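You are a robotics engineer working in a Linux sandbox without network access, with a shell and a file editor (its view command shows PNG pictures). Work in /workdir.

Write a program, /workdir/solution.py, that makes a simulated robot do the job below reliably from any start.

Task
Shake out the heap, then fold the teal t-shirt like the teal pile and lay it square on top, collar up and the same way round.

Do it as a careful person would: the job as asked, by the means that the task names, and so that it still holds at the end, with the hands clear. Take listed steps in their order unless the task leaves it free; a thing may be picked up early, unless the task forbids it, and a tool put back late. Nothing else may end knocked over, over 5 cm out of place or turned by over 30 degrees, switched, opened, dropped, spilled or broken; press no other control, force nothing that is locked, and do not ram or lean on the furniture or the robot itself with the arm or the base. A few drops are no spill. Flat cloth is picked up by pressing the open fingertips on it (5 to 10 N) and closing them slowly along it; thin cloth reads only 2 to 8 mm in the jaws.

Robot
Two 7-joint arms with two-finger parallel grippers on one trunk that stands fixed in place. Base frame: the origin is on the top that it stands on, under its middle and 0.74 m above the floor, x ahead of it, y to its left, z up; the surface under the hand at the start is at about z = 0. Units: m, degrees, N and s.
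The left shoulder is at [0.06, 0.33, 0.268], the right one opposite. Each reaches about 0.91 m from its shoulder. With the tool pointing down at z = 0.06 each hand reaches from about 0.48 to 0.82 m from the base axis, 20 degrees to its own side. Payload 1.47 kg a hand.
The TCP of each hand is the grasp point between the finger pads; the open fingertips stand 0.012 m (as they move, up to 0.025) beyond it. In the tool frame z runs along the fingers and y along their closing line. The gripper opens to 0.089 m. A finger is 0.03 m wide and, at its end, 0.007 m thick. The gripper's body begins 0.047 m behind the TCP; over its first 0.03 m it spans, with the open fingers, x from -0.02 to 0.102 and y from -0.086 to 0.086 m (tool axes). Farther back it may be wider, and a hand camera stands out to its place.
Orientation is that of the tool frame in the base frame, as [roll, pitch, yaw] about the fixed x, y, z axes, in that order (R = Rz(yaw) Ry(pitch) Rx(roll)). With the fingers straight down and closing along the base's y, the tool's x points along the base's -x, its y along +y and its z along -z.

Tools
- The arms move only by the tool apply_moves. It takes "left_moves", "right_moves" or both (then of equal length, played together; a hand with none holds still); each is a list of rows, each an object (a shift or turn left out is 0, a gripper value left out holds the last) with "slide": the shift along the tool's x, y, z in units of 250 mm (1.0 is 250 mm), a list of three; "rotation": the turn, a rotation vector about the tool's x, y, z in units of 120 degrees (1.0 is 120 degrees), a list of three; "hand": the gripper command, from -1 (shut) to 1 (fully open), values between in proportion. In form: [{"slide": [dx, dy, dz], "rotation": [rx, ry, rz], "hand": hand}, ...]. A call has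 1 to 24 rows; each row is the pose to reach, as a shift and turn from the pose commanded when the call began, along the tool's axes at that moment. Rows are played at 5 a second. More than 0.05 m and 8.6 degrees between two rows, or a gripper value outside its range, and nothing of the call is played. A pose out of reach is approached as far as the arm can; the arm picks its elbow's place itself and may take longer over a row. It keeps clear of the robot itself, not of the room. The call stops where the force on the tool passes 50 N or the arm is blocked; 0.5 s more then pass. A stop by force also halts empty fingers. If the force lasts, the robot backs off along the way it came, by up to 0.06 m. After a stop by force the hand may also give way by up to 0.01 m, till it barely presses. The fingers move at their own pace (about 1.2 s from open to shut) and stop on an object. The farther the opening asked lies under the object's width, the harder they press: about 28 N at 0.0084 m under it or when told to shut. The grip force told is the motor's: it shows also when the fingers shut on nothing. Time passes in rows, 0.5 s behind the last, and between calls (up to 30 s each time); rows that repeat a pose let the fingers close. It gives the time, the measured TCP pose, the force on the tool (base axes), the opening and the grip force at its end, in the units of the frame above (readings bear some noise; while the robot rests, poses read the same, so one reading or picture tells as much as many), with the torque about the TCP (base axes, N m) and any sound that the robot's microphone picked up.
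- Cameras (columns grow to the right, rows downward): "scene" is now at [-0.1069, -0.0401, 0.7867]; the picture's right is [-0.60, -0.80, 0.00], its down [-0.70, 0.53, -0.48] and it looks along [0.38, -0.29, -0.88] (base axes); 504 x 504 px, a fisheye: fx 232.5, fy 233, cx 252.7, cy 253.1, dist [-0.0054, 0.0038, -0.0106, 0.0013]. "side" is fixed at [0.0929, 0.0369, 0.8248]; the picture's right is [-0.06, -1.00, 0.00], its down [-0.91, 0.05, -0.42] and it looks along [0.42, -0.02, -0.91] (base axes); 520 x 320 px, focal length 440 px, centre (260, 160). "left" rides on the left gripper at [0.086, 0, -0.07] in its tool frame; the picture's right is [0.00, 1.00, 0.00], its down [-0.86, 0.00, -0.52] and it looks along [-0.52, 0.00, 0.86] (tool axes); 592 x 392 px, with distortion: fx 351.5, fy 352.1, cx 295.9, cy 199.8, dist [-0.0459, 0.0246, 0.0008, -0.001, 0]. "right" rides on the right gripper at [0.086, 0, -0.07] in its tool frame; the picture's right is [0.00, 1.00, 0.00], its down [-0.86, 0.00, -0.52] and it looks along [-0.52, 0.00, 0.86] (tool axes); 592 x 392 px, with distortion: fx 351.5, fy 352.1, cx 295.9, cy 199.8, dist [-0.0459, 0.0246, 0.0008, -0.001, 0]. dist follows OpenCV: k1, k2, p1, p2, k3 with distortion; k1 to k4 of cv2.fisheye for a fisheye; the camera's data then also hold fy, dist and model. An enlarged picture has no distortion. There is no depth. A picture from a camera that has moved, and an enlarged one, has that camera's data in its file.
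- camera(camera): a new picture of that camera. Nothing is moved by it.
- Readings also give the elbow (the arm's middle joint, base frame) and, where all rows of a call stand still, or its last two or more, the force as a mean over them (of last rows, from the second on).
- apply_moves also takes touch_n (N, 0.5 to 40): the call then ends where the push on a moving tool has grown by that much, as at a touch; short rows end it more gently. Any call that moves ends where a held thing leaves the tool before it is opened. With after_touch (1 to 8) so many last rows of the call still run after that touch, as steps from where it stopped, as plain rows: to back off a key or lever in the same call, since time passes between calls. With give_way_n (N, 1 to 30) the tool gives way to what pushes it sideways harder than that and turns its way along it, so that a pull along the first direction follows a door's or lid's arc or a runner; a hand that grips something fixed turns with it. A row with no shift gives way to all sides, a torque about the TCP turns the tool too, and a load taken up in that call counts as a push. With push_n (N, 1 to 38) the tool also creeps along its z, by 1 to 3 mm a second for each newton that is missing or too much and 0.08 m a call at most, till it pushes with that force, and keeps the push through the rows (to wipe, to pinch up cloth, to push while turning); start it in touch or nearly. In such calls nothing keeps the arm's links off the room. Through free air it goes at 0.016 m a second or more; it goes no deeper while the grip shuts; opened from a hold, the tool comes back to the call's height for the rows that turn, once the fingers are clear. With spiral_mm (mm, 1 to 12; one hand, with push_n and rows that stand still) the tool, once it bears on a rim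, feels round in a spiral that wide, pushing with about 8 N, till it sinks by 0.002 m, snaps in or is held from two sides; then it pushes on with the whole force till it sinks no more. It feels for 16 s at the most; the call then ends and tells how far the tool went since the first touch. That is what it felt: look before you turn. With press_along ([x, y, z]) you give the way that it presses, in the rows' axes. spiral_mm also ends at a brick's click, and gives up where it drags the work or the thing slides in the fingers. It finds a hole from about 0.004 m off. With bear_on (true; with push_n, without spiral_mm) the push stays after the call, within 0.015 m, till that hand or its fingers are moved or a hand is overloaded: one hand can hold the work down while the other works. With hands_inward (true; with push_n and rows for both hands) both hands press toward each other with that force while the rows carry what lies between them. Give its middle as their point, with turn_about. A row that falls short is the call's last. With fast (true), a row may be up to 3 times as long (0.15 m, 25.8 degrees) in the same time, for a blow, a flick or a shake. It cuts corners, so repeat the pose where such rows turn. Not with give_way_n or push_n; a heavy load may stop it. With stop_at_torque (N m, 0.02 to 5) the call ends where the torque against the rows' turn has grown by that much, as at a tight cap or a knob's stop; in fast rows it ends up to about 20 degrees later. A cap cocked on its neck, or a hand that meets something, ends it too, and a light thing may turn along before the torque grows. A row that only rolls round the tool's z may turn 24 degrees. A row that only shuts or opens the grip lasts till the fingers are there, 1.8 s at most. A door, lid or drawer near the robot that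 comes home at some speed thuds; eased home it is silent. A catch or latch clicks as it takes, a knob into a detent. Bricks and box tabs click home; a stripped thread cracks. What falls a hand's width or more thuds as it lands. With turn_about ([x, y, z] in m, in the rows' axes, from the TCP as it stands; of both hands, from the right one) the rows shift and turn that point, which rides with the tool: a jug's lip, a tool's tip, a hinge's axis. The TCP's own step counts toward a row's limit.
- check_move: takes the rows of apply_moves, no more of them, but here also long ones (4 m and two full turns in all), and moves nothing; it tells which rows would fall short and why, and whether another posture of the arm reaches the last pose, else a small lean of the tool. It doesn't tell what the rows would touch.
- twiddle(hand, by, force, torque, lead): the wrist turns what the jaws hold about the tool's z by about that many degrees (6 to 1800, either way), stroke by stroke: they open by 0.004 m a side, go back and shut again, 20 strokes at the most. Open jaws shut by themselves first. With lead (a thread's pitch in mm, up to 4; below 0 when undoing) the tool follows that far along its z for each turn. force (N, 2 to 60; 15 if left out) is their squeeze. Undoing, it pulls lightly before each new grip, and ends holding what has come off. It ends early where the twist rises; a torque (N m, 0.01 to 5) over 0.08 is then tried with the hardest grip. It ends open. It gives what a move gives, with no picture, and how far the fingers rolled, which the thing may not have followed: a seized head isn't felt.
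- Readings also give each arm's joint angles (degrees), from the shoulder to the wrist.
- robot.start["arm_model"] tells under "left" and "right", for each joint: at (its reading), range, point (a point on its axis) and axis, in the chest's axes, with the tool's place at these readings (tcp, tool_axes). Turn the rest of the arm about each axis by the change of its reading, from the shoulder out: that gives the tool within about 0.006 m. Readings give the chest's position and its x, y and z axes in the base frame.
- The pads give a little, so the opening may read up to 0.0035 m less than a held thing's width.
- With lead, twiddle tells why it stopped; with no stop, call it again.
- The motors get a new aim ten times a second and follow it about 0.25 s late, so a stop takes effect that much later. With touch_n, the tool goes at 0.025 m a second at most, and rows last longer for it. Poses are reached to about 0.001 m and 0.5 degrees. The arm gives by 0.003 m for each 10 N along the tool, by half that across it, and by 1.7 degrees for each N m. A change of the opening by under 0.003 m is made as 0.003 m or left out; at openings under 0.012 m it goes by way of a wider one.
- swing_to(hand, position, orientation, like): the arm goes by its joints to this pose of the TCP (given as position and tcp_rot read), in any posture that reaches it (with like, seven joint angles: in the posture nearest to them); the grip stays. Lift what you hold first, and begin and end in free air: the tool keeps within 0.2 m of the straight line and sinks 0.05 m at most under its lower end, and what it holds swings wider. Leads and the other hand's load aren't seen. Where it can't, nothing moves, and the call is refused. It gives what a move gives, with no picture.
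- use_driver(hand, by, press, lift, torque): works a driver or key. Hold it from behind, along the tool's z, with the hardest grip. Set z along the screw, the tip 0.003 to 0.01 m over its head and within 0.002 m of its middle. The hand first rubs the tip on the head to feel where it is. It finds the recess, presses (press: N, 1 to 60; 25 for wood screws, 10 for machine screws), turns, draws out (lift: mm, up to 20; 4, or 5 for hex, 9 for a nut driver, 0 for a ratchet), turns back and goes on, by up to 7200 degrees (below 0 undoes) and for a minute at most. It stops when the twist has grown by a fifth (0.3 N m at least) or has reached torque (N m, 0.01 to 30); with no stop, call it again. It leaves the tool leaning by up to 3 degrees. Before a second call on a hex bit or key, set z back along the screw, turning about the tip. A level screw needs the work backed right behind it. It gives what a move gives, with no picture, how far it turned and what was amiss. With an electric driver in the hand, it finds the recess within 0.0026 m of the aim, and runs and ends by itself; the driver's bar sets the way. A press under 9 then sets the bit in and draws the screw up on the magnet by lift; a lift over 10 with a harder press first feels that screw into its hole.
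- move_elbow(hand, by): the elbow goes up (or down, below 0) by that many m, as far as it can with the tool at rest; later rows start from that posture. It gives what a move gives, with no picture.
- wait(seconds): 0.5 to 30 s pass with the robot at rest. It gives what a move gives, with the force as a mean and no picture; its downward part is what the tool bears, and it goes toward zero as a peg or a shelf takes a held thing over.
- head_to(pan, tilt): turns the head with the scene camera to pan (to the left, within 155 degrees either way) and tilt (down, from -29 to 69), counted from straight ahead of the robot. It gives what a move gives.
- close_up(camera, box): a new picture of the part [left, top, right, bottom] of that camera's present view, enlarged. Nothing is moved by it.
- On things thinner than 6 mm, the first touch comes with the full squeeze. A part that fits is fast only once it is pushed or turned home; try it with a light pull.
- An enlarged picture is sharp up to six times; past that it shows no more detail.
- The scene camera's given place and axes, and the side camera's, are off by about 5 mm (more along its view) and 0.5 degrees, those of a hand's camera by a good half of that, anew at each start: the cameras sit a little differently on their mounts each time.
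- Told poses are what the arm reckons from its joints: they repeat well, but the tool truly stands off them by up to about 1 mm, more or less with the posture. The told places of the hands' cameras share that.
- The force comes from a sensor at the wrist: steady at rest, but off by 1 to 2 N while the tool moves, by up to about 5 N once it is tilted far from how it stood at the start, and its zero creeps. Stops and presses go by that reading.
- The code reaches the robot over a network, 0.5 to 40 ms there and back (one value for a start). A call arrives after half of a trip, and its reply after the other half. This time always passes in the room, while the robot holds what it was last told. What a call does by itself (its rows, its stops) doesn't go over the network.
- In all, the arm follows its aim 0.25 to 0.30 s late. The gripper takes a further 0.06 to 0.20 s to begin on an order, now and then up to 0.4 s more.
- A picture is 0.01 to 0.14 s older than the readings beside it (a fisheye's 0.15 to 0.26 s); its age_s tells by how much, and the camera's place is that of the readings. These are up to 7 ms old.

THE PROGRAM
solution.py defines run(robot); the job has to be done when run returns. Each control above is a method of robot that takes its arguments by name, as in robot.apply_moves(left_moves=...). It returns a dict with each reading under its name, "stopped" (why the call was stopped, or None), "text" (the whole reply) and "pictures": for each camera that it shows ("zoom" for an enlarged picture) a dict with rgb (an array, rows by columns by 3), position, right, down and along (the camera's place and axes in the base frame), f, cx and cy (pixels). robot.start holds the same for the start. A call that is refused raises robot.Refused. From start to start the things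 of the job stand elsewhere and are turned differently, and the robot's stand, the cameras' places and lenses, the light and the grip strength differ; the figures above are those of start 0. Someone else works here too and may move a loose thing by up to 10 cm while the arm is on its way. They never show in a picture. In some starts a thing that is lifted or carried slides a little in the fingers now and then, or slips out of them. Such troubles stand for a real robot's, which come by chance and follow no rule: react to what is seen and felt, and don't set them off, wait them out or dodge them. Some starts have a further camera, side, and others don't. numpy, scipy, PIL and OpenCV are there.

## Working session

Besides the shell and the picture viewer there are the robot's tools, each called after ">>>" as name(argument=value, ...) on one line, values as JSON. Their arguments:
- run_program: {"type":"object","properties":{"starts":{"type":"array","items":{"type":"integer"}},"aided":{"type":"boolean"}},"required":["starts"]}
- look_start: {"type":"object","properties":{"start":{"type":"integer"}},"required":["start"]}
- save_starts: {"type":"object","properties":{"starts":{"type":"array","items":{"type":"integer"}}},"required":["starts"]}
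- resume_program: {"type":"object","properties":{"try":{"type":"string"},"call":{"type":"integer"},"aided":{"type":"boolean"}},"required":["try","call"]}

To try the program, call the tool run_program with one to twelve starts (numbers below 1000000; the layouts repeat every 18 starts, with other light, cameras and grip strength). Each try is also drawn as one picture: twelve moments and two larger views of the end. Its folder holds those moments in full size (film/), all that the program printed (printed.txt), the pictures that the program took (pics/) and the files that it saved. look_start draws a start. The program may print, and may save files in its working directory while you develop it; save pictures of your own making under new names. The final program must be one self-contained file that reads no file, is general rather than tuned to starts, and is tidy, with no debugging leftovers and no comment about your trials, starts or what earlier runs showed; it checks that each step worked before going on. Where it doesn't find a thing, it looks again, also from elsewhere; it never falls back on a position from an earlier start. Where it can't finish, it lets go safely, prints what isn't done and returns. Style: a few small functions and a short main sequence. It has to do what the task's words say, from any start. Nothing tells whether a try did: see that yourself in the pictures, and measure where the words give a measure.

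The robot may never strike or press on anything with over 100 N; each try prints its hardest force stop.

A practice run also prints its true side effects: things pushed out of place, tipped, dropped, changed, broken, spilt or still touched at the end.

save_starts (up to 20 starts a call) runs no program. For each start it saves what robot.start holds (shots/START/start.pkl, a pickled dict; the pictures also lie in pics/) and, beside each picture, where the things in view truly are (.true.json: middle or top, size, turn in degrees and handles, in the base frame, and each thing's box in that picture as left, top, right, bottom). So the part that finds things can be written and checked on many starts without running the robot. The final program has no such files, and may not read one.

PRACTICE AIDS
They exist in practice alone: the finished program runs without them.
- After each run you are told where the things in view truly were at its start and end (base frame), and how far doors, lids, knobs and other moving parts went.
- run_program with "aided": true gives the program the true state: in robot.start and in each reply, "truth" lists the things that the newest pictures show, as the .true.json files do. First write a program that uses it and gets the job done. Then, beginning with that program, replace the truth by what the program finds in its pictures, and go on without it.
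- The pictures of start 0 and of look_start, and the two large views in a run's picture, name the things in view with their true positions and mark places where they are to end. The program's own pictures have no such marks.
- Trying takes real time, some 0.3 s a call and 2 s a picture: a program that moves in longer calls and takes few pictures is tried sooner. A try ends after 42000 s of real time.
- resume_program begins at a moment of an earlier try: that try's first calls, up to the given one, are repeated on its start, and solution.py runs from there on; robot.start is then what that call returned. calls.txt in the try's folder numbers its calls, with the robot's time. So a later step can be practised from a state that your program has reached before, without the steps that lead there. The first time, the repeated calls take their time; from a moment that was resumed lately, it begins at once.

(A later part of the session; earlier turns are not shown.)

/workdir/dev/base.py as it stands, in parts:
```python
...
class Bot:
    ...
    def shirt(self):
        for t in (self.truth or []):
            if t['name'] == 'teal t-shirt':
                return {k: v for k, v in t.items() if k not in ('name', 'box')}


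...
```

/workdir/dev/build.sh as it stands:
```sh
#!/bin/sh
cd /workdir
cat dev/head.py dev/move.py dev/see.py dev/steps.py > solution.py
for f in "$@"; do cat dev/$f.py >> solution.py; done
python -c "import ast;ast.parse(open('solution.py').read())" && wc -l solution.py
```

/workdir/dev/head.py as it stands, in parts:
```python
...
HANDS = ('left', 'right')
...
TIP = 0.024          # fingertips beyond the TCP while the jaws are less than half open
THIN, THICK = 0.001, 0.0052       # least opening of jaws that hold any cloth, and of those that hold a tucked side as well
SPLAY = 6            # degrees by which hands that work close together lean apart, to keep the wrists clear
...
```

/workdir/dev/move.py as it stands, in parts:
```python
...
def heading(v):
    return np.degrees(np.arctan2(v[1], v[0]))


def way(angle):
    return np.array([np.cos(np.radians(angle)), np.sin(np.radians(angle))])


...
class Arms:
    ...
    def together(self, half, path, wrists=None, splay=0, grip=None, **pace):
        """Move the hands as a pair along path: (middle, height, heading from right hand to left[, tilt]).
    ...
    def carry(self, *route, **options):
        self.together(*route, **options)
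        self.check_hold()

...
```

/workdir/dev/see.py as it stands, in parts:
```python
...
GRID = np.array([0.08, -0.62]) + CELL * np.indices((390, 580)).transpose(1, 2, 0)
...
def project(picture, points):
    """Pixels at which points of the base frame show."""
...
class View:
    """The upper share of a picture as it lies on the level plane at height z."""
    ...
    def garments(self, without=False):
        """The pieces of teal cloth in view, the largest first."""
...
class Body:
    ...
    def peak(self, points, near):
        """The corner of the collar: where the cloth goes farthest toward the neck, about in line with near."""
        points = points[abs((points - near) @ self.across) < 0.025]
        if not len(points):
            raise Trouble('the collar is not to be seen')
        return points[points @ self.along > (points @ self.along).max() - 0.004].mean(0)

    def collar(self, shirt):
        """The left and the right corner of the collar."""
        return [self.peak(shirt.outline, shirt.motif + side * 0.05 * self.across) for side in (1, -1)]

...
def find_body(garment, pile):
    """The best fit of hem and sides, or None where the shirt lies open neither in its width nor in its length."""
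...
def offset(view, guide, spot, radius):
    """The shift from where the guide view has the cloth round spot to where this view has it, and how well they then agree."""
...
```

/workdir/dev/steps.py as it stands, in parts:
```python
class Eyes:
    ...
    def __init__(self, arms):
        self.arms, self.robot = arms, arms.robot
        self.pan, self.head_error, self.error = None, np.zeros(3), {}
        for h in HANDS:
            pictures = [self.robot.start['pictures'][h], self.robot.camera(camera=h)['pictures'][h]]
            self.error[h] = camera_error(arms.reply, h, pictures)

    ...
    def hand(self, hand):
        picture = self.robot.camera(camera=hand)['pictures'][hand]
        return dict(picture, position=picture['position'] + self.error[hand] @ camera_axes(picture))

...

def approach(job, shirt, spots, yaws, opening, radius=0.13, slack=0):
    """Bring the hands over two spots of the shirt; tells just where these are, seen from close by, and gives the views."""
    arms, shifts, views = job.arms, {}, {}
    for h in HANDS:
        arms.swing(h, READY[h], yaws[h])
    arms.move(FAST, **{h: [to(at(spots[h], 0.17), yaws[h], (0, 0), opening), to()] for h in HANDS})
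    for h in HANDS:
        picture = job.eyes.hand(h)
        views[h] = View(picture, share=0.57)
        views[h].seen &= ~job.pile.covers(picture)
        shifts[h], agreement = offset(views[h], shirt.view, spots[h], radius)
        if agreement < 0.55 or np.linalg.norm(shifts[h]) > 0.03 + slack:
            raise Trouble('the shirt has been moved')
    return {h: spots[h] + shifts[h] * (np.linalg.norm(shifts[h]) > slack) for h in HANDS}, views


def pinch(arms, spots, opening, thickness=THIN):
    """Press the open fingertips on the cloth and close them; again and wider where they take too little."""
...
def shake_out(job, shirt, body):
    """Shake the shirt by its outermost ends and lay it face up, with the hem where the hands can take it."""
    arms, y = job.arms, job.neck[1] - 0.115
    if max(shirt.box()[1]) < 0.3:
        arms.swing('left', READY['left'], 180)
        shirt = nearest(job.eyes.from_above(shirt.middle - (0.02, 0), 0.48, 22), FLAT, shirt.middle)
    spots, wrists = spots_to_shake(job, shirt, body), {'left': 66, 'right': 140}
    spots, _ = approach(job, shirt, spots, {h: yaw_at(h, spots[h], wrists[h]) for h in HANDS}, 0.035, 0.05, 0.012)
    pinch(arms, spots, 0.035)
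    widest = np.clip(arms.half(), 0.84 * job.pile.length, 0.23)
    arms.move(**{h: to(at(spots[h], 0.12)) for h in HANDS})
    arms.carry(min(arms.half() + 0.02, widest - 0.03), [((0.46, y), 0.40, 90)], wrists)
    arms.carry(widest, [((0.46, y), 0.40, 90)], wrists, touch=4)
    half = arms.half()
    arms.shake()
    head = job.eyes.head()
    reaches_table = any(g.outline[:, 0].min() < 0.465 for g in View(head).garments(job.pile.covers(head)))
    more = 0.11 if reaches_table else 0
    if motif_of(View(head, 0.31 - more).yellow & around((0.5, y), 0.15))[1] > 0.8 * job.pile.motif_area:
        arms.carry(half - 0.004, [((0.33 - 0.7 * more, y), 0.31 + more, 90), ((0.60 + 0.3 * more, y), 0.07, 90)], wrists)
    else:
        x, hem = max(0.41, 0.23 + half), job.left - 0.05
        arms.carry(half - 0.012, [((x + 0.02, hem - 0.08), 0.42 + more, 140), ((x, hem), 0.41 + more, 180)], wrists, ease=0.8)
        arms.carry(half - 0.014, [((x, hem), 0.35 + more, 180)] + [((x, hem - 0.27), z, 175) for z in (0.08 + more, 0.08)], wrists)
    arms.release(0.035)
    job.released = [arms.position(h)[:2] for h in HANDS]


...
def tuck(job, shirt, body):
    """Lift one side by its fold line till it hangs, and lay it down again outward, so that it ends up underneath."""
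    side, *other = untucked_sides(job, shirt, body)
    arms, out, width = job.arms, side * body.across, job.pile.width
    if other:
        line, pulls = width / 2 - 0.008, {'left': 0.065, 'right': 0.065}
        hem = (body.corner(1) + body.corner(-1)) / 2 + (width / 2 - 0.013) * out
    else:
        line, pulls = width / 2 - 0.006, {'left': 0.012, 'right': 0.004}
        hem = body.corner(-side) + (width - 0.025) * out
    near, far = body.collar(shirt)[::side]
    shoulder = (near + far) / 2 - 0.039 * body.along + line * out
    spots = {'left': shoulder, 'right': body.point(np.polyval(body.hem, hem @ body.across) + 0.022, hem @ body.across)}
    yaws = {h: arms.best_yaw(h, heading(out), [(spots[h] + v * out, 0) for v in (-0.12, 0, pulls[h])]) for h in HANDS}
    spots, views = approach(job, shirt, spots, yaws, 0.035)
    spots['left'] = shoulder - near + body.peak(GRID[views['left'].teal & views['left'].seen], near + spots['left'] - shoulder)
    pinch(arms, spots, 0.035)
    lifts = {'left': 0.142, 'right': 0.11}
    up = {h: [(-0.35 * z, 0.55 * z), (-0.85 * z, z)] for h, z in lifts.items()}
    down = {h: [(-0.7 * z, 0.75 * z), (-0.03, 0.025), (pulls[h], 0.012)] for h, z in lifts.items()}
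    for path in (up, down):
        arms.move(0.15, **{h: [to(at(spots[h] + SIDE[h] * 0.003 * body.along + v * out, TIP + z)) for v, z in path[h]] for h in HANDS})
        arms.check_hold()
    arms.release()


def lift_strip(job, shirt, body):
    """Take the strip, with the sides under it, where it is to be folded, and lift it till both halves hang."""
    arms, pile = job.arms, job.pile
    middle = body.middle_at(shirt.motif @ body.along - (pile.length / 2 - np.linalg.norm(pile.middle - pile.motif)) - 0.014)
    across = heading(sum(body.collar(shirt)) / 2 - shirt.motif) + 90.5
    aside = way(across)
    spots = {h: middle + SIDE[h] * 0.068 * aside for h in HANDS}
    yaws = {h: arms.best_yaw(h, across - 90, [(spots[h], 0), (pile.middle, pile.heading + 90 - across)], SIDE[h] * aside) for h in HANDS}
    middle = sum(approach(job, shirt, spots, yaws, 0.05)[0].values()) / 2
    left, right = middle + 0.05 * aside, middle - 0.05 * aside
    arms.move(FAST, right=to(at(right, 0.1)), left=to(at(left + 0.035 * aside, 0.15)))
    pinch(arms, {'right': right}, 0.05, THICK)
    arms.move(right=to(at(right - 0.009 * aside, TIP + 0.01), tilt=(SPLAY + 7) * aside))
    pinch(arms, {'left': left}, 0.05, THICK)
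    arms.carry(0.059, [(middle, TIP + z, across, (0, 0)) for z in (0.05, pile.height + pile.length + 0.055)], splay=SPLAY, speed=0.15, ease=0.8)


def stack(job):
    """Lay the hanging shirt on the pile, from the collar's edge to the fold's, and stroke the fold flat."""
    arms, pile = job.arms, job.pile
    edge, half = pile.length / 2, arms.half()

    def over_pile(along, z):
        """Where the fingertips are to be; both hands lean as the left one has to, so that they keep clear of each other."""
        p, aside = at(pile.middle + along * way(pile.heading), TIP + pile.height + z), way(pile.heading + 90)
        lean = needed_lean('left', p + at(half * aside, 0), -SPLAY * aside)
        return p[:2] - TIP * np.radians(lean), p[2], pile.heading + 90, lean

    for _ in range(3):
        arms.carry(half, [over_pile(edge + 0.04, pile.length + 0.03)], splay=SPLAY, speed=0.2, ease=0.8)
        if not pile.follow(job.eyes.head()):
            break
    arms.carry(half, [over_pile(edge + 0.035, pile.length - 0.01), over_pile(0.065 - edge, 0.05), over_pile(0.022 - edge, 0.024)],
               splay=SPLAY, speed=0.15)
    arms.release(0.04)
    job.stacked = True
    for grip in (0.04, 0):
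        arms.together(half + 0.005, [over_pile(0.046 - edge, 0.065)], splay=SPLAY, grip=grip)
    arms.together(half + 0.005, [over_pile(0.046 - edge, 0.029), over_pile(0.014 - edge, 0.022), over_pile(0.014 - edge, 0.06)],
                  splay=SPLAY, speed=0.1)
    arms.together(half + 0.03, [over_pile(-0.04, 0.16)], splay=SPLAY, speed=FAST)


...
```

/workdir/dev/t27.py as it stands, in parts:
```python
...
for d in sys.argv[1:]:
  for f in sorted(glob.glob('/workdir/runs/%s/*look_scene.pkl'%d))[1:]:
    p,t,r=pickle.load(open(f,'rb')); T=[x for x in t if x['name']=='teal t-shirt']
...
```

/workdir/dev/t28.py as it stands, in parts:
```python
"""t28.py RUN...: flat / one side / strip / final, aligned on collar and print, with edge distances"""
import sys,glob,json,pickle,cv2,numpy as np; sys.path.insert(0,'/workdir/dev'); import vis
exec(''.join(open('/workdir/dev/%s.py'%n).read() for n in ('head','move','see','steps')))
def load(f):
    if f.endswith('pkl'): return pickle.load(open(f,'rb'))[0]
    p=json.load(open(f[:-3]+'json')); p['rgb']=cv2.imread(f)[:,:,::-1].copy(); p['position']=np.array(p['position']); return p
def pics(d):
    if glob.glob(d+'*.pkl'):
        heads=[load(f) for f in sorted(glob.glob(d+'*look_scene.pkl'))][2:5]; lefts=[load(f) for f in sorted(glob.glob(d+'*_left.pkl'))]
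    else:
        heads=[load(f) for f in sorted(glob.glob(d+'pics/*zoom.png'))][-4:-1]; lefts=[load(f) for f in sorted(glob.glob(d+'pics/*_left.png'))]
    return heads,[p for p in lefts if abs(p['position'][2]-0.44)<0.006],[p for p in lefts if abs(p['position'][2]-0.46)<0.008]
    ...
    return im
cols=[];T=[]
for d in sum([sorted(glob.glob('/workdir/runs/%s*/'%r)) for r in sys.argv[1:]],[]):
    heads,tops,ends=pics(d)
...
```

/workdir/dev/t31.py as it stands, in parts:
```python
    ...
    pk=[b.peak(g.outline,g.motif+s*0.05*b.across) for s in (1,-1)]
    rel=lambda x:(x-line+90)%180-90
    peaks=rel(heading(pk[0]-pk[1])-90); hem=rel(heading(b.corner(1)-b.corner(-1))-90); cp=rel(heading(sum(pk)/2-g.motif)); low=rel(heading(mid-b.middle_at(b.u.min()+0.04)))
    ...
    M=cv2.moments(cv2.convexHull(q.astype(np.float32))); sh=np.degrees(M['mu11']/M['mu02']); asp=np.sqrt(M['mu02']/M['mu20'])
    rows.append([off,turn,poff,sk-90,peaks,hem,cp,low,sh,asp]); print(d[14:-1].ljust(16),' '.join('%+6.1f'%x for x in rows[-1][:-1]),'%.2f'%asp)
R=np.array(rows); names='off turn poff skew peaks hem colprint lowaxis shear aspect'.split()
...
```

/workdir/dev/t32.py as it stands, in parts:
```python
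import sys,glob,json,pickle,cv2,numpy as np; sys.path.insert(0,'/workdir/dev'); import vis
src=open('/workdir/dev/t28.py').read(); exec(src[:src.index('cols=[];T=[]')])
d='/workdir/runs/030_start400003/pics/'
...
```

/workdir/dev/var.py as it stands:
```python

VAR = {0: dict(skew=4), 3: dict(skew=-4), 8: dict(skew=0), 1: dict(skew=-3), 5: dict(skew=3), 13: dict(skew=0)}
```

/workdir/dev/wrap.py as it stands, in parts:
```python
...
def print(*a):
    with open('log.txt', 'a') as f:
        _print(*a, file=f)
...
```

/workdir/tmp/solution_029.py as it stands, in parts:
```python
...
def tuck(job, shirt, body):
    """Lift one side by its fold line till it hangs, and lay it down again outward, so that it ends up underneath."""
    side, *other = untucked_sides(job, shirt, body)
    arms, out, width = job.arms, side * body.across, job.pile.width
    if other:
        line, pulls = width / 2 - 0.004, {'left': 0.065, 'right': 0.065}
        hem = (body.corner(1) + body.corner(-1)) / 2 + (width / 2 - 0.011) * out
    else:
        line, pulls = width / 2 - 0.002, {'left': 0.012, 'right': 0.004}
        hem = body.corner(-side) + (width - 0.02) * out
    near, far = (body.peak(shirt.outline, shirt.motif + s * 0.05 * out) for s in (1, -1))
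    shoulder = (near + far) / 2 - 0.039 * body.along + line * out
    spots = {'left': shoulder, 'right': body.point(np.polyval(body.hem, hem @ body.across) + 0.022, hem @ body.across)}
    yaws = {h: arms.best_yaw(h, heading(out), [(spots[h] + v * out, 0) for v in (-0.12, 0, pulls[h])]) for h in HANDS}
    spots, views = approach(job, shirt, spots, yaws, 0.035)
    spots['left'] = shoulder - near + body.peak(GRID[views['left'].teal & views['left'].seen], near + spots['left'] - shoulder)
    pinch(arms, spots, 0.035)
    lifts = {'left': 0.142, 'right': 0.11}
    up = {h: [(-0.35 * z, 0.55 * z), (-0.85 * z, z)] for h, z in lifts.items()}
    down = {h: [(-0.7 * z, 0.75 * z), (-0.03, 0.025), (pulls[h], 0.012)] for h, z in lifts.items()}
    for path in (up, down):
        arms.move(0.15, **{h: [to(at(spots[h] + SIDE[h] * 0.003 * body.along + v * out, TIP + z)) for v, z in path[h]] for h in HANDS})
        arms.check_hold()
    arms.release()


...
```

View /workdir/tmp/v.png

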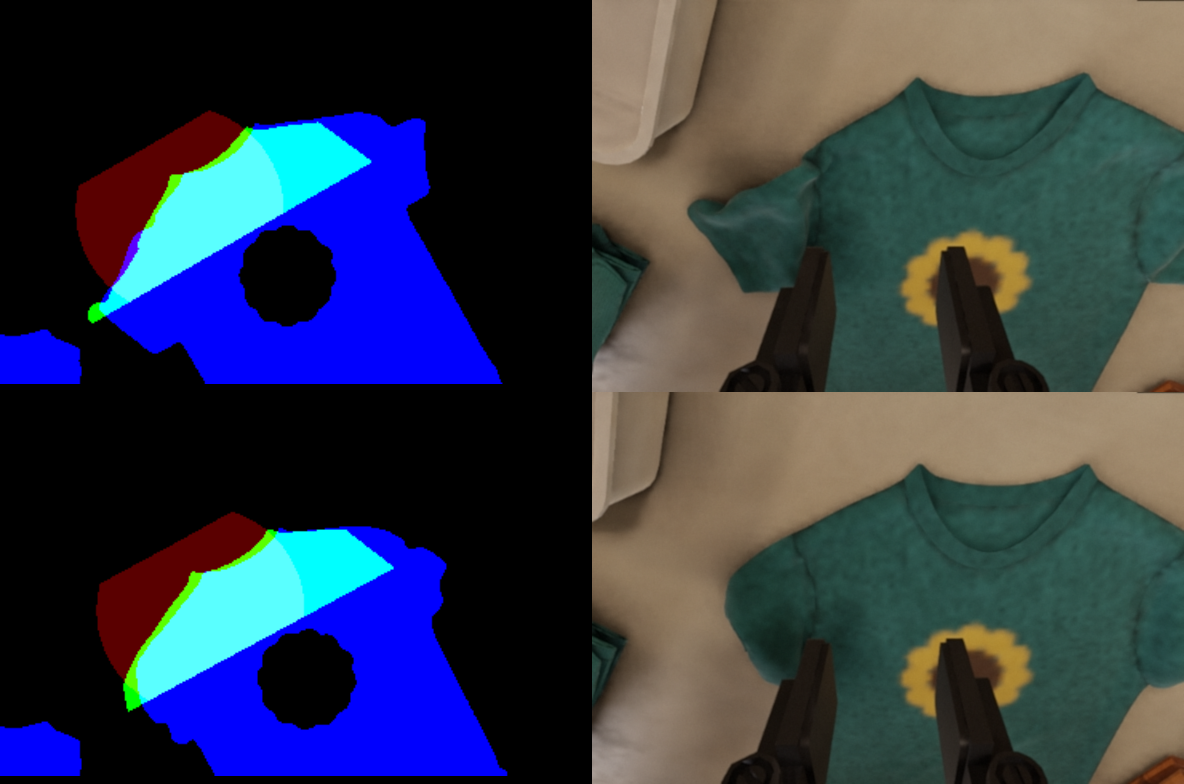

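```bash
cd /workdir && cat > dev/t33.py <<'EOF'
"""t33.py RUN..: left hand's match at the tucks for several radii, against the shift of the collar's corner"""
import sys,glob,json,pickle,cv2,numpy as np; sys.path.insert(0,'/workdir/dev'); import vis
src=open('/workdir/dev/t28.py').read(); exec(src[:src.index('cols=[];T=[]')])
class Pl: width,length=0.18,0.218
E=[]
for d in sum([sorted(glob.glob('/workdir/runs/%s*/'%r)) for r in sys.argv[1:]],[]):
    fs=sorted(glob.glob(d+'pics/*.png'))
    for a,c in zip(fs,fs[1:]):
        if not(a.endswith('zoom.png') and c.endswith('left.png')): continue
        p=load(c)
        if abs(p['position'][2]-0.24)>0.03: continue
        H=View(load(a)); gs=[g for g in H.garments() if g.area>0.095 and g.motif is not None]
        b=gs and find_body(gs[0],Pl)
        if not b or b.length<0.4: continue
        g=gs[0]; side=1 if b.width>0.28 else -1
        near,far=b.collar(g)[::side]; spot=(near+far)/2-0.039*b.along+0.082*side*b.across
        V=View(p,share=0.57); true=b.peak(GRID[V.teal&V.seen],near)-near
        row=[]
        for r in (0.13,0.09,0.075,0.065):
            s,ag=offset(V,H,spot,r); row+=[1000*np.linalg.norm(s-true),ag]
        E.append(row)
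        if max(row[::2])>8: print(d[14:-1],c[-12:],side,np.round(1000*true),np.round(row,2).tolist())
E=np.array(E); print(len(E),np.round(E.mean(0),2),np.round(E.max(0),2),np.round(E.min(0),2))
EOF
python dev/t33.py 027 029 030; python dev/t28.py 030 | cut -c1-200
```

```text
027_start1009 083_left.png -1 [-15.   6.] [11.39, 0.94, 10.52, 0.96, 6.71, 0.95, 21.83, 0.95]
027_start731042 083_left.png -1 [-14.   9.] [10.55, 0.94, 9.8, 0.95, 5.95, 0.95, 11.91, 0.95]
029_start90004 084_left.png -1 [16. -6.] [12.31, 0.97, 9.4, 0.96, 7.3, 0.96, 5.33, 0.96]
029_start90009 067_left.png 1 [ 4. -8.] [11.87, 0.97, 9.69, 0.97, 4.71, 0.97, 3.3, 0.98]
029_start90009 084_left.png -1 [ 3. -1.] [8.96, 0.96, 9.35, 0.97, 8.15, 0.97, 6.68, 0.96]
029_start90010 083_left.png -1 [ 1. -2.] [9.45, 0.95, 8.66, 0.96, 5.1, 0.96, 4.44, 0.95]
029_start90011 081_left.png -1 [-11.  -6.] [15.36, 0.97, 7.62, 0.97, 6.93, 0.97, 6.93, 0.97]
029_start90015 082_left.png -1 [-20. -10.] [16.04, 0.95, 7.65, 0.95, 3.64, 0.95, 3.64, 0.94]
029_start90016 065_left.png 1 [-6. -1.] [3.8, 0.97, 8.89, 0.97, 6.74, 0.97, 6.7, 0.96]
029_start90016 082_left.png -1 [-12.  -4.] [12.54, 0.97, 10.69, 0.97, 8.9, 0.97, 8.04, 0.97]
029_start90017 081_left.png -1 [-12.   4.] [9.03, 0.96, 6.32, 0.97, 3.39, 0.97, 3.39, 0.97]
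030_start400003 066_left.png 1 [-2. 15.] [37.97, 0.92, 9.78, 0.92, 7.42, 0.93, 6.23, 0.94]
030_start400003 080_left.png 1 [-1. 16.] [37.35, 0.92, 10.57, 0.92, 8.17, 0.93, 7.1, 0.95]
030_start400003 093_left.png 1 [-1. 16.] [37.14, 0.92, 10.19, 0.92, 7.93, 0.93, 7.93, 0.95]
030_start400003 106_left.png 1 [-1. 16.] [37.87, 0.92, 9.34, 0.92, 8.17, 0.93, 8.17, 0.95]
030_start400003 118_left.png 1 [ 2. 16.] [8.53, 0.9, 50.64, 0.92, 7.29, 0.92, 6.59, 0.94]
030_start400013 081_left.png -1 [-11.   2.] [8.2, 0.97, 10.05, 0.97, 7.5, 0.97, 4.22, 0.97]
030_start400014 082_left.png -1 [10. -5.] [9.65, 0.96, 8.09, 0.97, 4.25, 0.97, 3.25, 0.97]
030_start400017 082_left.png -1 [-5.  6.] [9.06, 0.97, 3.16, 0.98, 2.24, 0.98, 1.41, 0.98]
030_start90001 083_left.png -1 [8. 5.] [3.99, 0.94, 9.31, 0.96, 7.0, 0.96, 23.14, 0.96]
030_start90008 083_left.png -1 [-0.  9.] [6.76, 0.94, 9.54, 0.96, 9.54, 0.95, 15.91, 0.94]
030_start90013 081_left.png -1 [12. -3.] [12.74, 0.96, 8.37, 0.97, 6.95, 0.96, 5.54, 0.96]
65 [7.79 0.96 6.43 0.97 4.68 0.97 4.61 0.97] [37.97  0.98 50.64  0.99  9.54  0.99 23.14  0.99] [0.26 0.9  1.   0.92 0.42 0.92 0.6  0.94]
030_start400000   one +72 +68 | strip sh +79/-82 mid +79/-79 fold +80/-74 gap 103 hem +78/-82 | final sh +90/-95 mid +87/-93 fold +80/-82 gap 95 off +115 +11 turn +2.4
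030_start400002   one +77 +69 | strip sh +79/-79 mid +80/-80 fold +77/-82 gap 98 hem +68/-101 | final sh +89/-99 mid +86/-95 fold +81/-87 gap 82 off +105 -2 turn +1.1
030_start400003   one +78 +74 | strip sh +88/-80 mid +87/-81 fold +81/-82 gap 105 hem +86/-102 | final sh +95/-105 mid +94/-108 fold +81/-90 gap 93 off +114 +7 turn +0.7
030_start400007   one +77 +76 | strip sh +84/-83 mid +82/-82 fold +82/-77 gap 106 hem +85/-77 | final sh +98/-98 mid +94/-94 fold +83/-83 gap 92 off +109 +11 turn +3.4
030_start400011   one +70 +69 | strip sh +72/-80 mid +73/-79 fold +72/-79 gap 100 hem +75/-97 | final sh +85/-120 mid +83/-121 fold +70/-94 gap 90 off +114 +22 turn +2.4
030_start400013   one +77 +76 | strip sh +82/-85 mid +85/-82 fold +88/-79 gap 102 hem +96/-82 | final sh +96/-100 mid +96/-98 fold +86/-85 gap 96 off +115 +11 turn +3.8
030_start400014   one +73 +72 | strip sh +75/-83 mid +76/-85 fold +81/-79 gap 109 hem +85/-80 | final sh +98/-100 mid +94/-98 fold +84/-83 gap 94 off +109 -2 turn -0.1
030_start400017   one +73 +75 | strip sh +73/-82 mid +75/-79 fold +78/-78 gap 103 hem +92/-74 | final sh +93/-94 mid +89/-94 fold +83/-81 gap 94 off +117 +7 turn +2.8
030_start52025    one +83 +75 | strip sh +88/-84 mid +87/-101 fold +83/-78 gap 104 hem +80/-76 | final sh +101/-87 mid +100/-88 fold +84/-85 gap 91 off +119 +6 turn +2.1
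030_start90001    one +77 +75 | strip sh +84/-83 mid +85/-83 fold +86/-77 gap 103 hem +97/-72 | final sh +105/-89 mid +101/-86 fold +86/-78 gap 92 off +112 +4 turn +3.1
030_start90008    one +74 +77 | strip sh +78/-84 mid +80/-82 fold +84/-76 gap 105 hem +92/-68 | final sh +95/-106 mid +93/-99 fold +79/-85 gap 89 off +111 +5 turn +0.6
030_start90013    one +76 +73 | strip sh +77/-82 mid +76/-83 fold +76/-80 gap 104 hem +82/-87 | final sh +93/-111 mid +83/-107 fold +78/-92 gap 91 off +112 +11 turn +0.5
[76, 73, 80, -82, 80, -83, 81, -78, 103, 85, -83, 95, -100, 92, -99, 81, -86, 92, 113, 8, 2]
[3, 3, 5, 2, 5, 6, 4, 2, 3, 8, 11, 5, 9, 6, 9, 4, 4, 3, 4, 6, 1]
pile itself sh +88/-89 mid +87/-89 fold +83/-83 gap 91 off 106
```

```bash
cd /workdir && python - <<'EOF'
s=open('dev/t31.py').read()
s=s.replace("""    rel=lambda x""","""    if run>='030': line=heading(sum(pk)/2-g.motif)+0.5; sk=90+(line-ax+90)%180-90
    rel=lambda x""")
s=s.replace("""rows.append([off,turn,poff,sk-90,peaks,hem,cp,low,sh,asp]); print(""","""rows.append([off,turn,poff,sk-90,peaks,hem,cp,low,sh,asp]); run>='030' and print(""")
open('dev/t31.py','w').write(s)
EOF
python dev/t31.py 020 027 028 029 030
```

```text
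030_start400000   +10.7   +2.4   +2.7   +2.0   +2.3   +0.6   -0.5   +1.5   -8.8 0.90
030_start400002    -1.6   +1.1   -3.1   -0.6   +3.1   +1.7   -0.5   +3.9   -4.9 0.89
030_start400003    +7.3   +0.7   +2.9   -1.1   +2.4   -1.4   -0.5   +2.3   -1.2 0.89
030_start400007   +10.6   +3.4   -0.6   +0.8   +1.9   +0.5   -0.5   -0.5   -5.6 0.92
030_start400011   +21.7   +2.4  +12.2   -0.1   +0.9   +2.0   -0.5   +2.5   -6.8 0.95
030_start400013   +11.1   +3.8   -0.5   +2.5   +1.4   +0.6   -0.5   -1.2   -4.6 0.90
030_start400014    -2.3   -0.1   -1.5   +1.7   +2.6   +0.4   -0.5   +0.0   -7.9 0.93
030_start400017    +7.2   +2.8   -1.2   +2.8   +0.6   -1.7   -0.5   -3.2  -10.0 0.90
030_start52025     +6.1   +2.1   -0.2   +0.4   +1.3   +2.1   -0.5   -0.1   -8.1 0.92
030_start90001     +4.5   +3.1   -6.2   +2.1   +2.5   +0.2   -0.5   -2.6   -5.6 0.91
030_start90008     +5.1   +0.6   +2.1   +2.3   +1.7   +1.0   -0.5   -2.1   -4.6 0.97
030_start90013    +10.8   +0.5   +8.6   +0.4   +0.5   +1.5   -0.5   -0.3   -8.6 0.86
['off', 'turn', 'poff', 'skew', 'peaks', 'hem', 'colprint', 'lowaxis', 'shear', 'aspect']
[ 3.8  1.1 -0.6  1.5  1.4  0.4 -0.1 -0.7 -7.   0.9]
[8.9 2.1 4.6 1.6 1.9 2.2 1.6 2.1 1.9 0. ]
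[[ 1.    0.83  0.74 -0.5   0.48  0.48  0.5   0.46  0.04 -0.03]
 [ 0.83  1.    0.26 -0.33  0.43  0.47  0.49  0.28  0.17 -0.15]]
8.2 ['colprint'] [2.85 3.97]
8.2 ['skew', 'hem'] [-1.76  1.09  5.97]
8.2 ['skew', 'colprint'] [-1.57  1.63  6.19]
8.2 ['peaks', 'colprint'] [1.24 1.89 2.22]
8.3 ['colprint', 'lowaxis'] [1.98 1.01 4.6 ]
8.3 ['hem'] [1.99 3.08]
8.3 ['colprint', 'shear'] [ 2.86 -0.04  3.7 ]
8.3 ['hem', 'colprint'] [0.98 1.82 3.56]
8.3 ['skew'] [-2.71  7.76]
8.4 ['peaks'] [2.27 0.71]
8.3 ['hem'] [1.99 3.08]
8.2 ['colprint'] [2.85 3.97]
8.5 ['lowaxis'] [1.93 5.11]
9.2 ['shear'] [0.17 5.  ]
9.4 ['aspect'] [-6.98 10.13]
```

```bash
cd /workdir
for d in runs/015_start* runs/017_start* runs/019_start*; do echo $d $(grep push_n $d/log.txt | tail -3 | sed -E 's/ F=[^|]*//g; s/real=[0-9]+//; s/apply push_n//' | awk '{printf "%s ",$0}' | sed -E 's/\[[-0-9.]+, [-0-9.]+, ([0-9.]+)\]/\1/g'); done | cut -c1-260; python - <<'EOF'
import json,glob,pickle
s=pickle.load(open('/workdir/shots/0/start.pkl','rb'))
print(s.keys())
EOF
```

```text
runs/015_start0 #94 t=145.3 | 0.027 w=0.0032| 0.028 w=0.0040 #110 t=179.1 | 0.027 w=0.0052| 0.028 w=0.0040 #123 t=198.8 | 0.027 w=0.0040| 0.028 w=0.0044
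runs/015_start11 #55 t=91.6 | 0.027 w=0.0048| 0.028 w=0.0033 #68 t=115.8 | 0.027 w=0.0037| 0.028 w=0.0067 #81 t=140.4 | 0.03 w=0.0063| 0.029 w=0.0044
runs/015_start16 #55 t=87.5 | 0.027 w=0.0052| 0.028 w=0.0023 #68 t=109.0 | 0.027 w=0.0041| 0.028 w=0.0043 #81 t=133.8 | 0.028 w=0.0055| 0.029 w=0.0067
runs/015_start17 #55 t=83.0 | 0.027 w=0.0035| 0.028 w=0.0032 #68 t=108.3 | 0.027 w=0.0043| 0.028 w=0.0029 #81 t=132.3 | 0.029 w=0.0052| 0.03 w=0.0064
runs/015_start7 #56 t=93.5 | 0.027 w=0.0044| 0.027 w=0.0040 #69 t=118.1 | 0.027 w=0.0036| 0.027 w=0.0048 #82 t=139.3 | 0.029 w=0.0061| 0.03 w=0.0063
runs/015_start8 #56 t=89.0 | 0.026 w=0.0044| 0.028 w=0.0036 #69 t=114.1 | 0.026 w=0.0036| 0.028 w=0.0036 #82 t=135.3 | 0.029 w=0.0044| 0.03 w=0.0063
runs/017_start18 #87 t=148.6 | 0.027 w=0.0032| 0.028 w=0.0036 #101 t=172.8 | 0.15 w=0.0504| 0.029 w=0.0071 #105 t=179.1 | 0.03 w=0.0076| 0.033 w=0.0071
runs/017_start19 #70 t=115.9 | 0.027 w=0.0048| 0.027 w=0.0053 #84 t=141.1 | 0.15 w=0.0496| 0.03 w=0.0061 #88 t=149.0 | 0.03 w=0.0063| 0.033 w=0.0057
runs/017_start24 #70 t=119.9 | 0.027 w=0.0043| 0.029 w=0.0022 #84 t=146.9 | 0.15 w=0.0504| 0.029 w=0.0065 #88 t=153.5 | 0.03 w=0.0072| 0.033 w=0.0047
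runs/017_start27 #70 t=115.1 | 0.027 w=0.0044| 0.028 w=0.0036 #84 t=139.2 | 0.15 w=0.0500| 0.031 w=0.0076 #88 t=145.8 | 0.029 w=0.0068| 0.032 w=0.0068
runs/017_start30 #68 t=116.5 | 0.026 w=0.0048| 0.027 w=0.0036 #82 t=140.5 | 0.15 w=0.0496| 0.03 w=0.0068 #86 t=147.0 | 0.028 w=0.0072| 0.034 w=0.0068
runs/017_start31 #68 t=109.0 | 0.027 w=0.0041| 0.027 w=0.0041 #82 t=131.7 | 0.15 w=0.0500| 0.03 w=0.0067 #86 t=137.9 | 0.03 w=0.0078| 0.032 w=0.0067
runs/019_start26 #71 t=122.7 | 0.028 w=0.0032| 0.028 w=0.0036 #85 t=147.1 | 0.151 w=0.0500| 0.029 w=0.0065 #89 t=156.6 | 0.029 w=0.0068| 0.033 w=0.0065
runs/019_start29 #69 t=116.3 | 0.027 w=0.0047| 0.028 w=0.0047 #83 t=140.0 | 0.15 w=0.0497| 0.031 w=0.0088 #87 t=146.0 | 0.029 w=0.0068| 0.033 w=0.0083
runs/019_start39 #69 t=109.2 | 0.027 w=0.0031| 0.028 w=0.0041 #83 t=132.8 | 0.15 w=0.0500| 0.029 w=0.0065 #87 t=138.8 | 0.029 w=0.0065| 0.033 w=0.0065
runs/019_start40 #71 t=114.7 | 0.027 w=0.0035| 0.028 w=0.0023 #85 t=138.6 | 0.15 w=0.0496| 0.028 w=0.0041 #89 t=148.4 | 0.03 w=0.0067| 0.032 w=0.0041
runs/019_start50 #70 t=117.0 | 0.027 w=0.0046| 0.027 w=0.0038 #84 t=141.8 | 0.15 w=0.0504| 0.03 w=0.0066 #88 t=148.3 | 0.029 w=0.0066| 0.033 w=0.0066
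runs/019_start53 #69 t=108.4 | 0.027 w=0.0035| 0.028 w=0.0026 #83 t=135.8 | 0.15 w=0.0496| 0.029 w=0.0067 #87 t=142.2 | 0.03 w=0.0067| 0.033 w=0.0067
dict_keys(['stopped', 'text', 'time', 'left_position', 'left_tcp_rot', 'left_force', 'left_ft_torque', 'left_gripper_width', 'left_gripper_force', 'left_joint angles', 'left_elbow', 'right_position', 'right_tcp_rot', 'right_force', 'right_ft_torque', 'right_gripper_width', 'right_gripper_force', 'right_joint angles', 'right_elbow', 'chest position', 'chest axes', 'head pan, tilt', 'pictures', 'arm_model'])
```

```bash
cd /workdir && cat > dev/t34.py <<'EOF'
"""t34.py DIR...: flat / one side / strip, whole length, in the fixed frame of the flat shirt"""
import sys,glob,json,pickle,cv2,numpy as np; sys.path.insert(0,'/workdir/dev'); import vis
src=open('/workdir/dev/t28.py').read(); exec(src[:src.index('cols=[];T=[]')])
class Pl: width,length=0.18,0.218
cols=[]
for n in sys.argv[1:]:
    heads,_,_=pics('/workdir/runs/%s/'%n); col=[]
    g=[g for g in View(heads[0]).garments() if g.area>0.055][0]; b=find_body(g,Pl); c=sum(b.collar(g))/2; ang=heading(b.along)
    for p in heads[1:]:
        res=0.00135; U,V=np.meshgrid(np.arange(0.03,-0.49,-res),np.arange(0.19,-0.12,-res),indexing='ij')
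        P=c+U[...,None]*way(ang)+V[...,None]*way(ang+90)
        im=cv2.remap(p['rgb'][:,:,::-1].copy(),project(p,np.dstack([P,np.full(U.shape,0.006)])).astype(np.float32),None,cv2.INTER_CUBIC)
        col.append(np.clip(im*min(2.5,230/np.percentile(im,90)),0,255).astype(np.uint8))
    im=np.vstack(col); cv2.putText(im,n.replace('_start',' '),(3,12),0,0.45,(0,0,255)); cols.append(im)
cv2.imwrite('/workdir/tmp/v.png',np.hstack(cols))
EOF
python dev/t34.py 030_start400002 030_start400011 029_start90002 030_start90013 030_start400000 030_start400017 030_start52025
```

```text
(no output)
```

View /workdir/tmp/v.png

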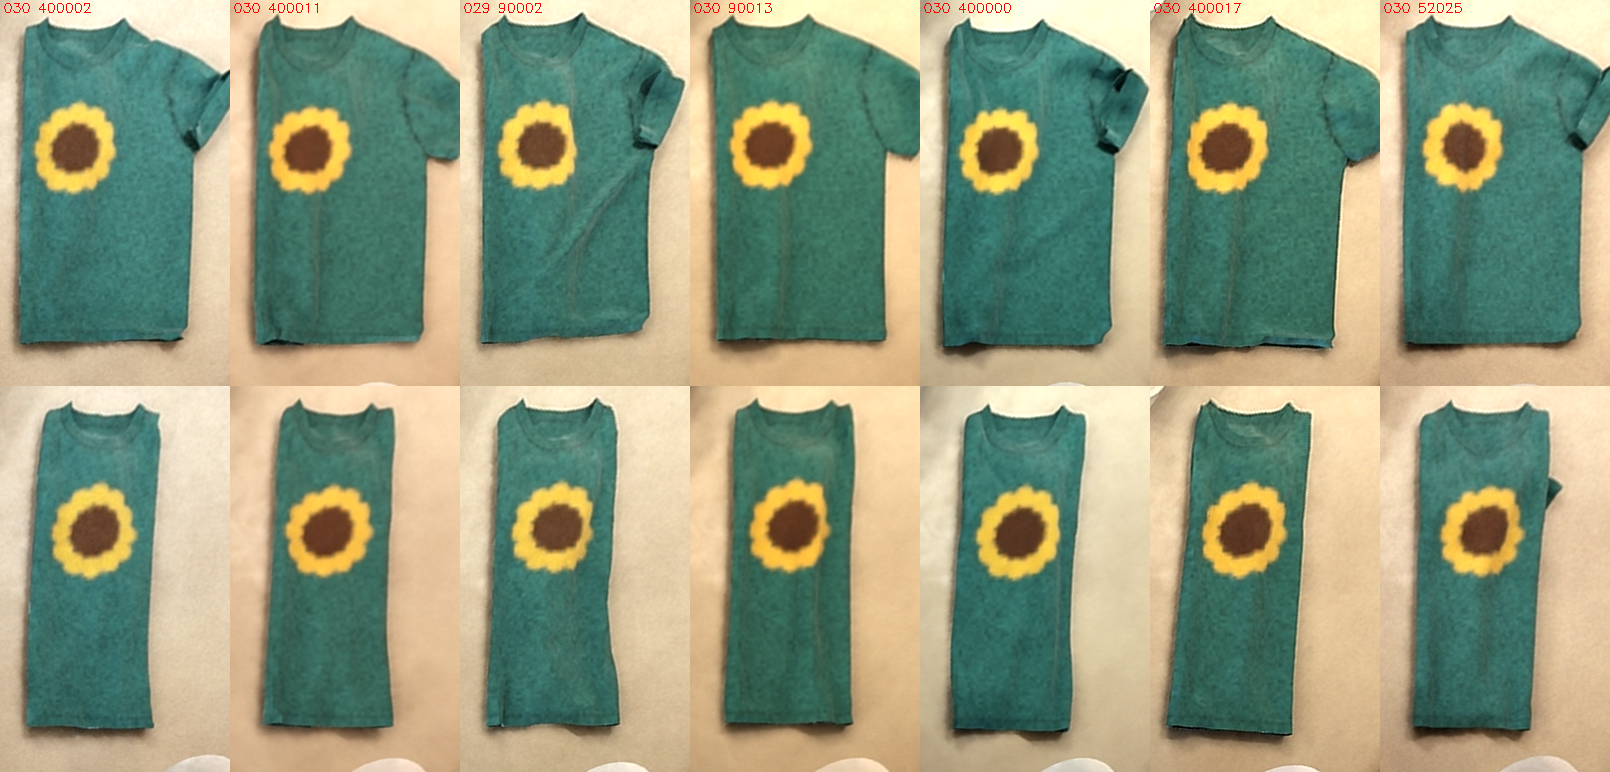

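```bash
cd /workdir && cp dev/steps.py tmp/steps_030.py && python - <<'EOF'
s=open('dev/steps.py').read()
def rep(a,b):
    global s
    assert s.count(a)==1,a
    s=s.replace(a,b)
rep("width / 2 - 0.008, {","width / 2 - 0.004, {")
rep("(width / 2 - 0.013) * out","(width / 2 - 0.011) * out")
rep("width / 2 - 0.006, {","width / 2 - 0.004, {")
rep("(width - 0.025) * out","(width - 0.024) * out")
rep("opening, radius=0.13, slack=0):","opening, radii=(0.13, 0.13), slack=0):")
rep("""    for h in HANDS:
        picture = job.eyes.hand(h)
""","""    for h, radius in zip(HANDS, radii):
        picture = job.eyes.hand(h)
""")
rep("0.035, 0.05, 0.012)","0.035, (0.05, 0.05), 0.012)")
rep("spots, views = approach(job, shirt, spots, yaws, 0.035)","spots, views = approach(job, shirt, spots, yaws, 0.035, (0.075, 0.13))      # short of the sleeve, which may stand up")
rep("- shirt.motif) + 90.5\n","- shirt.motif) + 92\n")
open('tmp/steps_seq.py','w').write(s)
rep("- shirt.motif) + 92\n","- shirt.motif) + 90.5\n")
a=s.index("    left, right = middle + 0.05 * aside"); b=s.index("\n\ndef stack(job)")
s=s[:a]+"""    arms.together(0.054, [(middle, 0.13, across, (0, 0))], splay=4)
    pinch(arms, {h: arms.pose[h][:2].copy() for h in HANDS}, 0.05, THICK)
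    arms.carry(0.06, [(middle, TIP + z, across, (0, 0)) for z in (0.05, pile.height + pile.length + 0.055)], splay=SPLAY, speed=0.15, ease=0.8)
"""+s[b:]
open('dev/steps.py','w').write(s)
EOF
sed -n '/^def lift_strip/,/^def stack/p' dev/steps.py; dev/build.sh var wrap && timeout 550 python dev/smoke.py 2>&1 | tail -2 | cut -c1-200; sed -n '/== lift_strip/,/== stack/p' tmp/smoke/log.txt | cut -c1-150 | head -20; dev/build.sh
```

```text
def lift_strip(job, shirt, body):
    """Take the strip, with the sides under it, where it is to be folded, and lift it till both halves hang."""
    arms, pile = job.arms, job.pile
    middle = body.middle_at(shirt.motif @ body.along - (pile.length / 2 - np.linalg.norm(pile.middle - pile.motif)) - 0.014)
    across = heading(sum(body.collar(shirt)) / 2 - shirt.motif) + 90.5
    aside = way(across)
    spots = {h: middle + SIDE[h] * 0.068 * aside for h in HANDS}
    yaws = {h: arms.best_yaw(h, across - 90, [(spots[h], 0), (pile.middle, pile.heading + 90 - across)], SIDE[h] * aside) for h in HANDS}
    middle = sum(approach(job, shirt, spots, yaws, 0.05)[0].values()) / 2
    arms.together(0.054, [(middle, 0.13, across, (0, 0))], splay=4)
    pinch(arms, {h: arms.pose[h][:2].copy() for h in HANDS}, 0.05, THICK)
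    arms.carry(0.06, [(middle, TIP + z, across, (0, 0)) for z in (0.05, pile.height + pile.length + 0.055)], splay=SPLAY, speed=0.15, ease=0.8)


def stack(job):
928 solution.py

162.25000000000003 107
== lift_strip
 #75 swing t=112.5 real=2 | [0.36, 0.17, 0.27] w=0.0300 F=[0, 0, 0] [40, -12, -14, 121, -3, 71, -152] | [0.33, -0.54, 0.3] w=0.0300 F=[0, 0, 0] [78, -
 #76 swing t=114.5 real=2 | [0.36, 0.17, 0.27] w=0.0300 F=[0, 0, 0] [40, -12, -14, 121, -3, 71, -152] | [0.4, -0.4, 0.27] w=0.0300 F=[0, 0, 0] [78, -3
 #77 apply fast t=115.9 real=2 | [0.368, -0.083, 0.17] w=0.0500 F=[0, 0, 0] [40, -12, -14, 121, -3, 71, -152] | [0.442, -0.197, 0.17] w=0.0500 F=[0, 0
 #80 apply t=116.6 real=2 | [0.376, -0.095, 0.13] w=0.0500 F=[0, 0, 0] [40, -12, -14, 121, -3, 71, -152] | [0.435, -0.185, 0.13] w=0.0500 F=[0, 0, 0] 
 #81 apply fast t=117.6 real=2 | [0.376, -0.095, 0.069] w=0.0500 F=[0, 0, 0] [40, -12, -14, 121, -3, 71, -152] | [0.435, -0.185, 0.069] w=0.0500 F=[0,
 #82 apply t=119.1 real=2 | [0.376, -0.095, 0.039] w=0.0500 F=[0, 0, 0] [40, -12, -14, 121, -3, 71, -152] | [0.435, -0.185, 0.039] w=0.0500 F=[0, 0, 0
 #83 apply push_n t=125.3 real=2 | [0.376, -0.095, 0.028] w=0.0050 F=[0, 0, 0] [40, -12, -14, 121, -3, 71, -152] | [0.435, -0.185, 0.028] w=0.0050 F=[
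 #84 apply t=126.8 real=2 | [0.376, -0.095, 0.039] w=0.0600 F=[0, 0, 0] [40, -12, -14, 121, -3, 71, -152] | [0.435, -0.185, 0.039] w=0.0600 F=[0, 0, 0
 #85 apply push_n t=133.0 real=2 | [0.376, -0.095, 0.028] w=0.0050 F=[0, 0, 0] [40, -12, -14, 121, -3, 71, -152] | [0.435, -0.185, 0.028] w=0.0050 F=[
 #86 apply t=136.3 real=2 | [0.372, -0.09, 0.329] w=0.0050 F=[0, 0, 0] [40, -12, -14, 121, -3, 71, -152] | [0.438, -0.191, 0.329] w=0.0050 F=[0, 0, 0]
== stack
== lift_strip
 #76 swing t=115.7 real=4 | [0.36, 0.17, 0.27] w=0.0300 F=[0, 0, 0] [40, -12, -14, 121, -3, 71, -152] | [0.33, -0.54, 0.3] w=0.0300 F=[0, 0, 0] [78, -
 #77 swing t=117.7 real=4 | [0.36, 0.17, 0.27] w=0.0300 F=[0, 0, 0] [40, -12, -14, 121, -3, 71, -152] | [0.4, -0.4, 0.27] w=0.0300 F=[0, 0, 0] [78, -3
 #78 apply fast t=119.0 real=4 | [0.368, -0.083, 0.17] w=0.0500 F=[0, 0, 0] [40, -12, -14, 121, -3, 71, -152] | [0.442, -0.197, 0.17] w=0.0500 F=[0, 0
 #81 apply t=119.8 real=4 | [0.376, -0.095, 0.13] w=0.0500 F=[0, 0, 0] [40, -12, -14, 121, -3, 71, -152] | [0.435, -0.185, 0.13] w=0.0500 F=[0, 0, 0] 
 #82 apply fast t=120.7 real=4 | [0.376, -0.095, 0.069] w=0.0500 F=[0, 0, 0] [40, -12, -14, 121, -3, 71, -152] | [0.435, -0.185, 0.069] w=0.0500 F=[0,
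 #83 apply t=122.3 real=4 | [0.376, -0.095, 0.039] w=0.0500 F=[0, 0, 0] [40, -12, -14, 121, -3, 71, -152] | [0.435, -0.185, 0.039] w=0.0500 F=[0, 0, 0
 #84 apply push_n t=128.4 real=4 | [0.376, -0.095, 0.028] w=0.0050 F=[0, 0, 0] [40, -12, -14, 121, -3, 71, -152] | [0.435, -0.185, 0.028] w=0.0050 F=[
788 solution.py
```

```bash
cd /workdir && echo "VAR = {}" > dev/var.py && dev/build.sh var wrap
```

```text
927 solution.py
```

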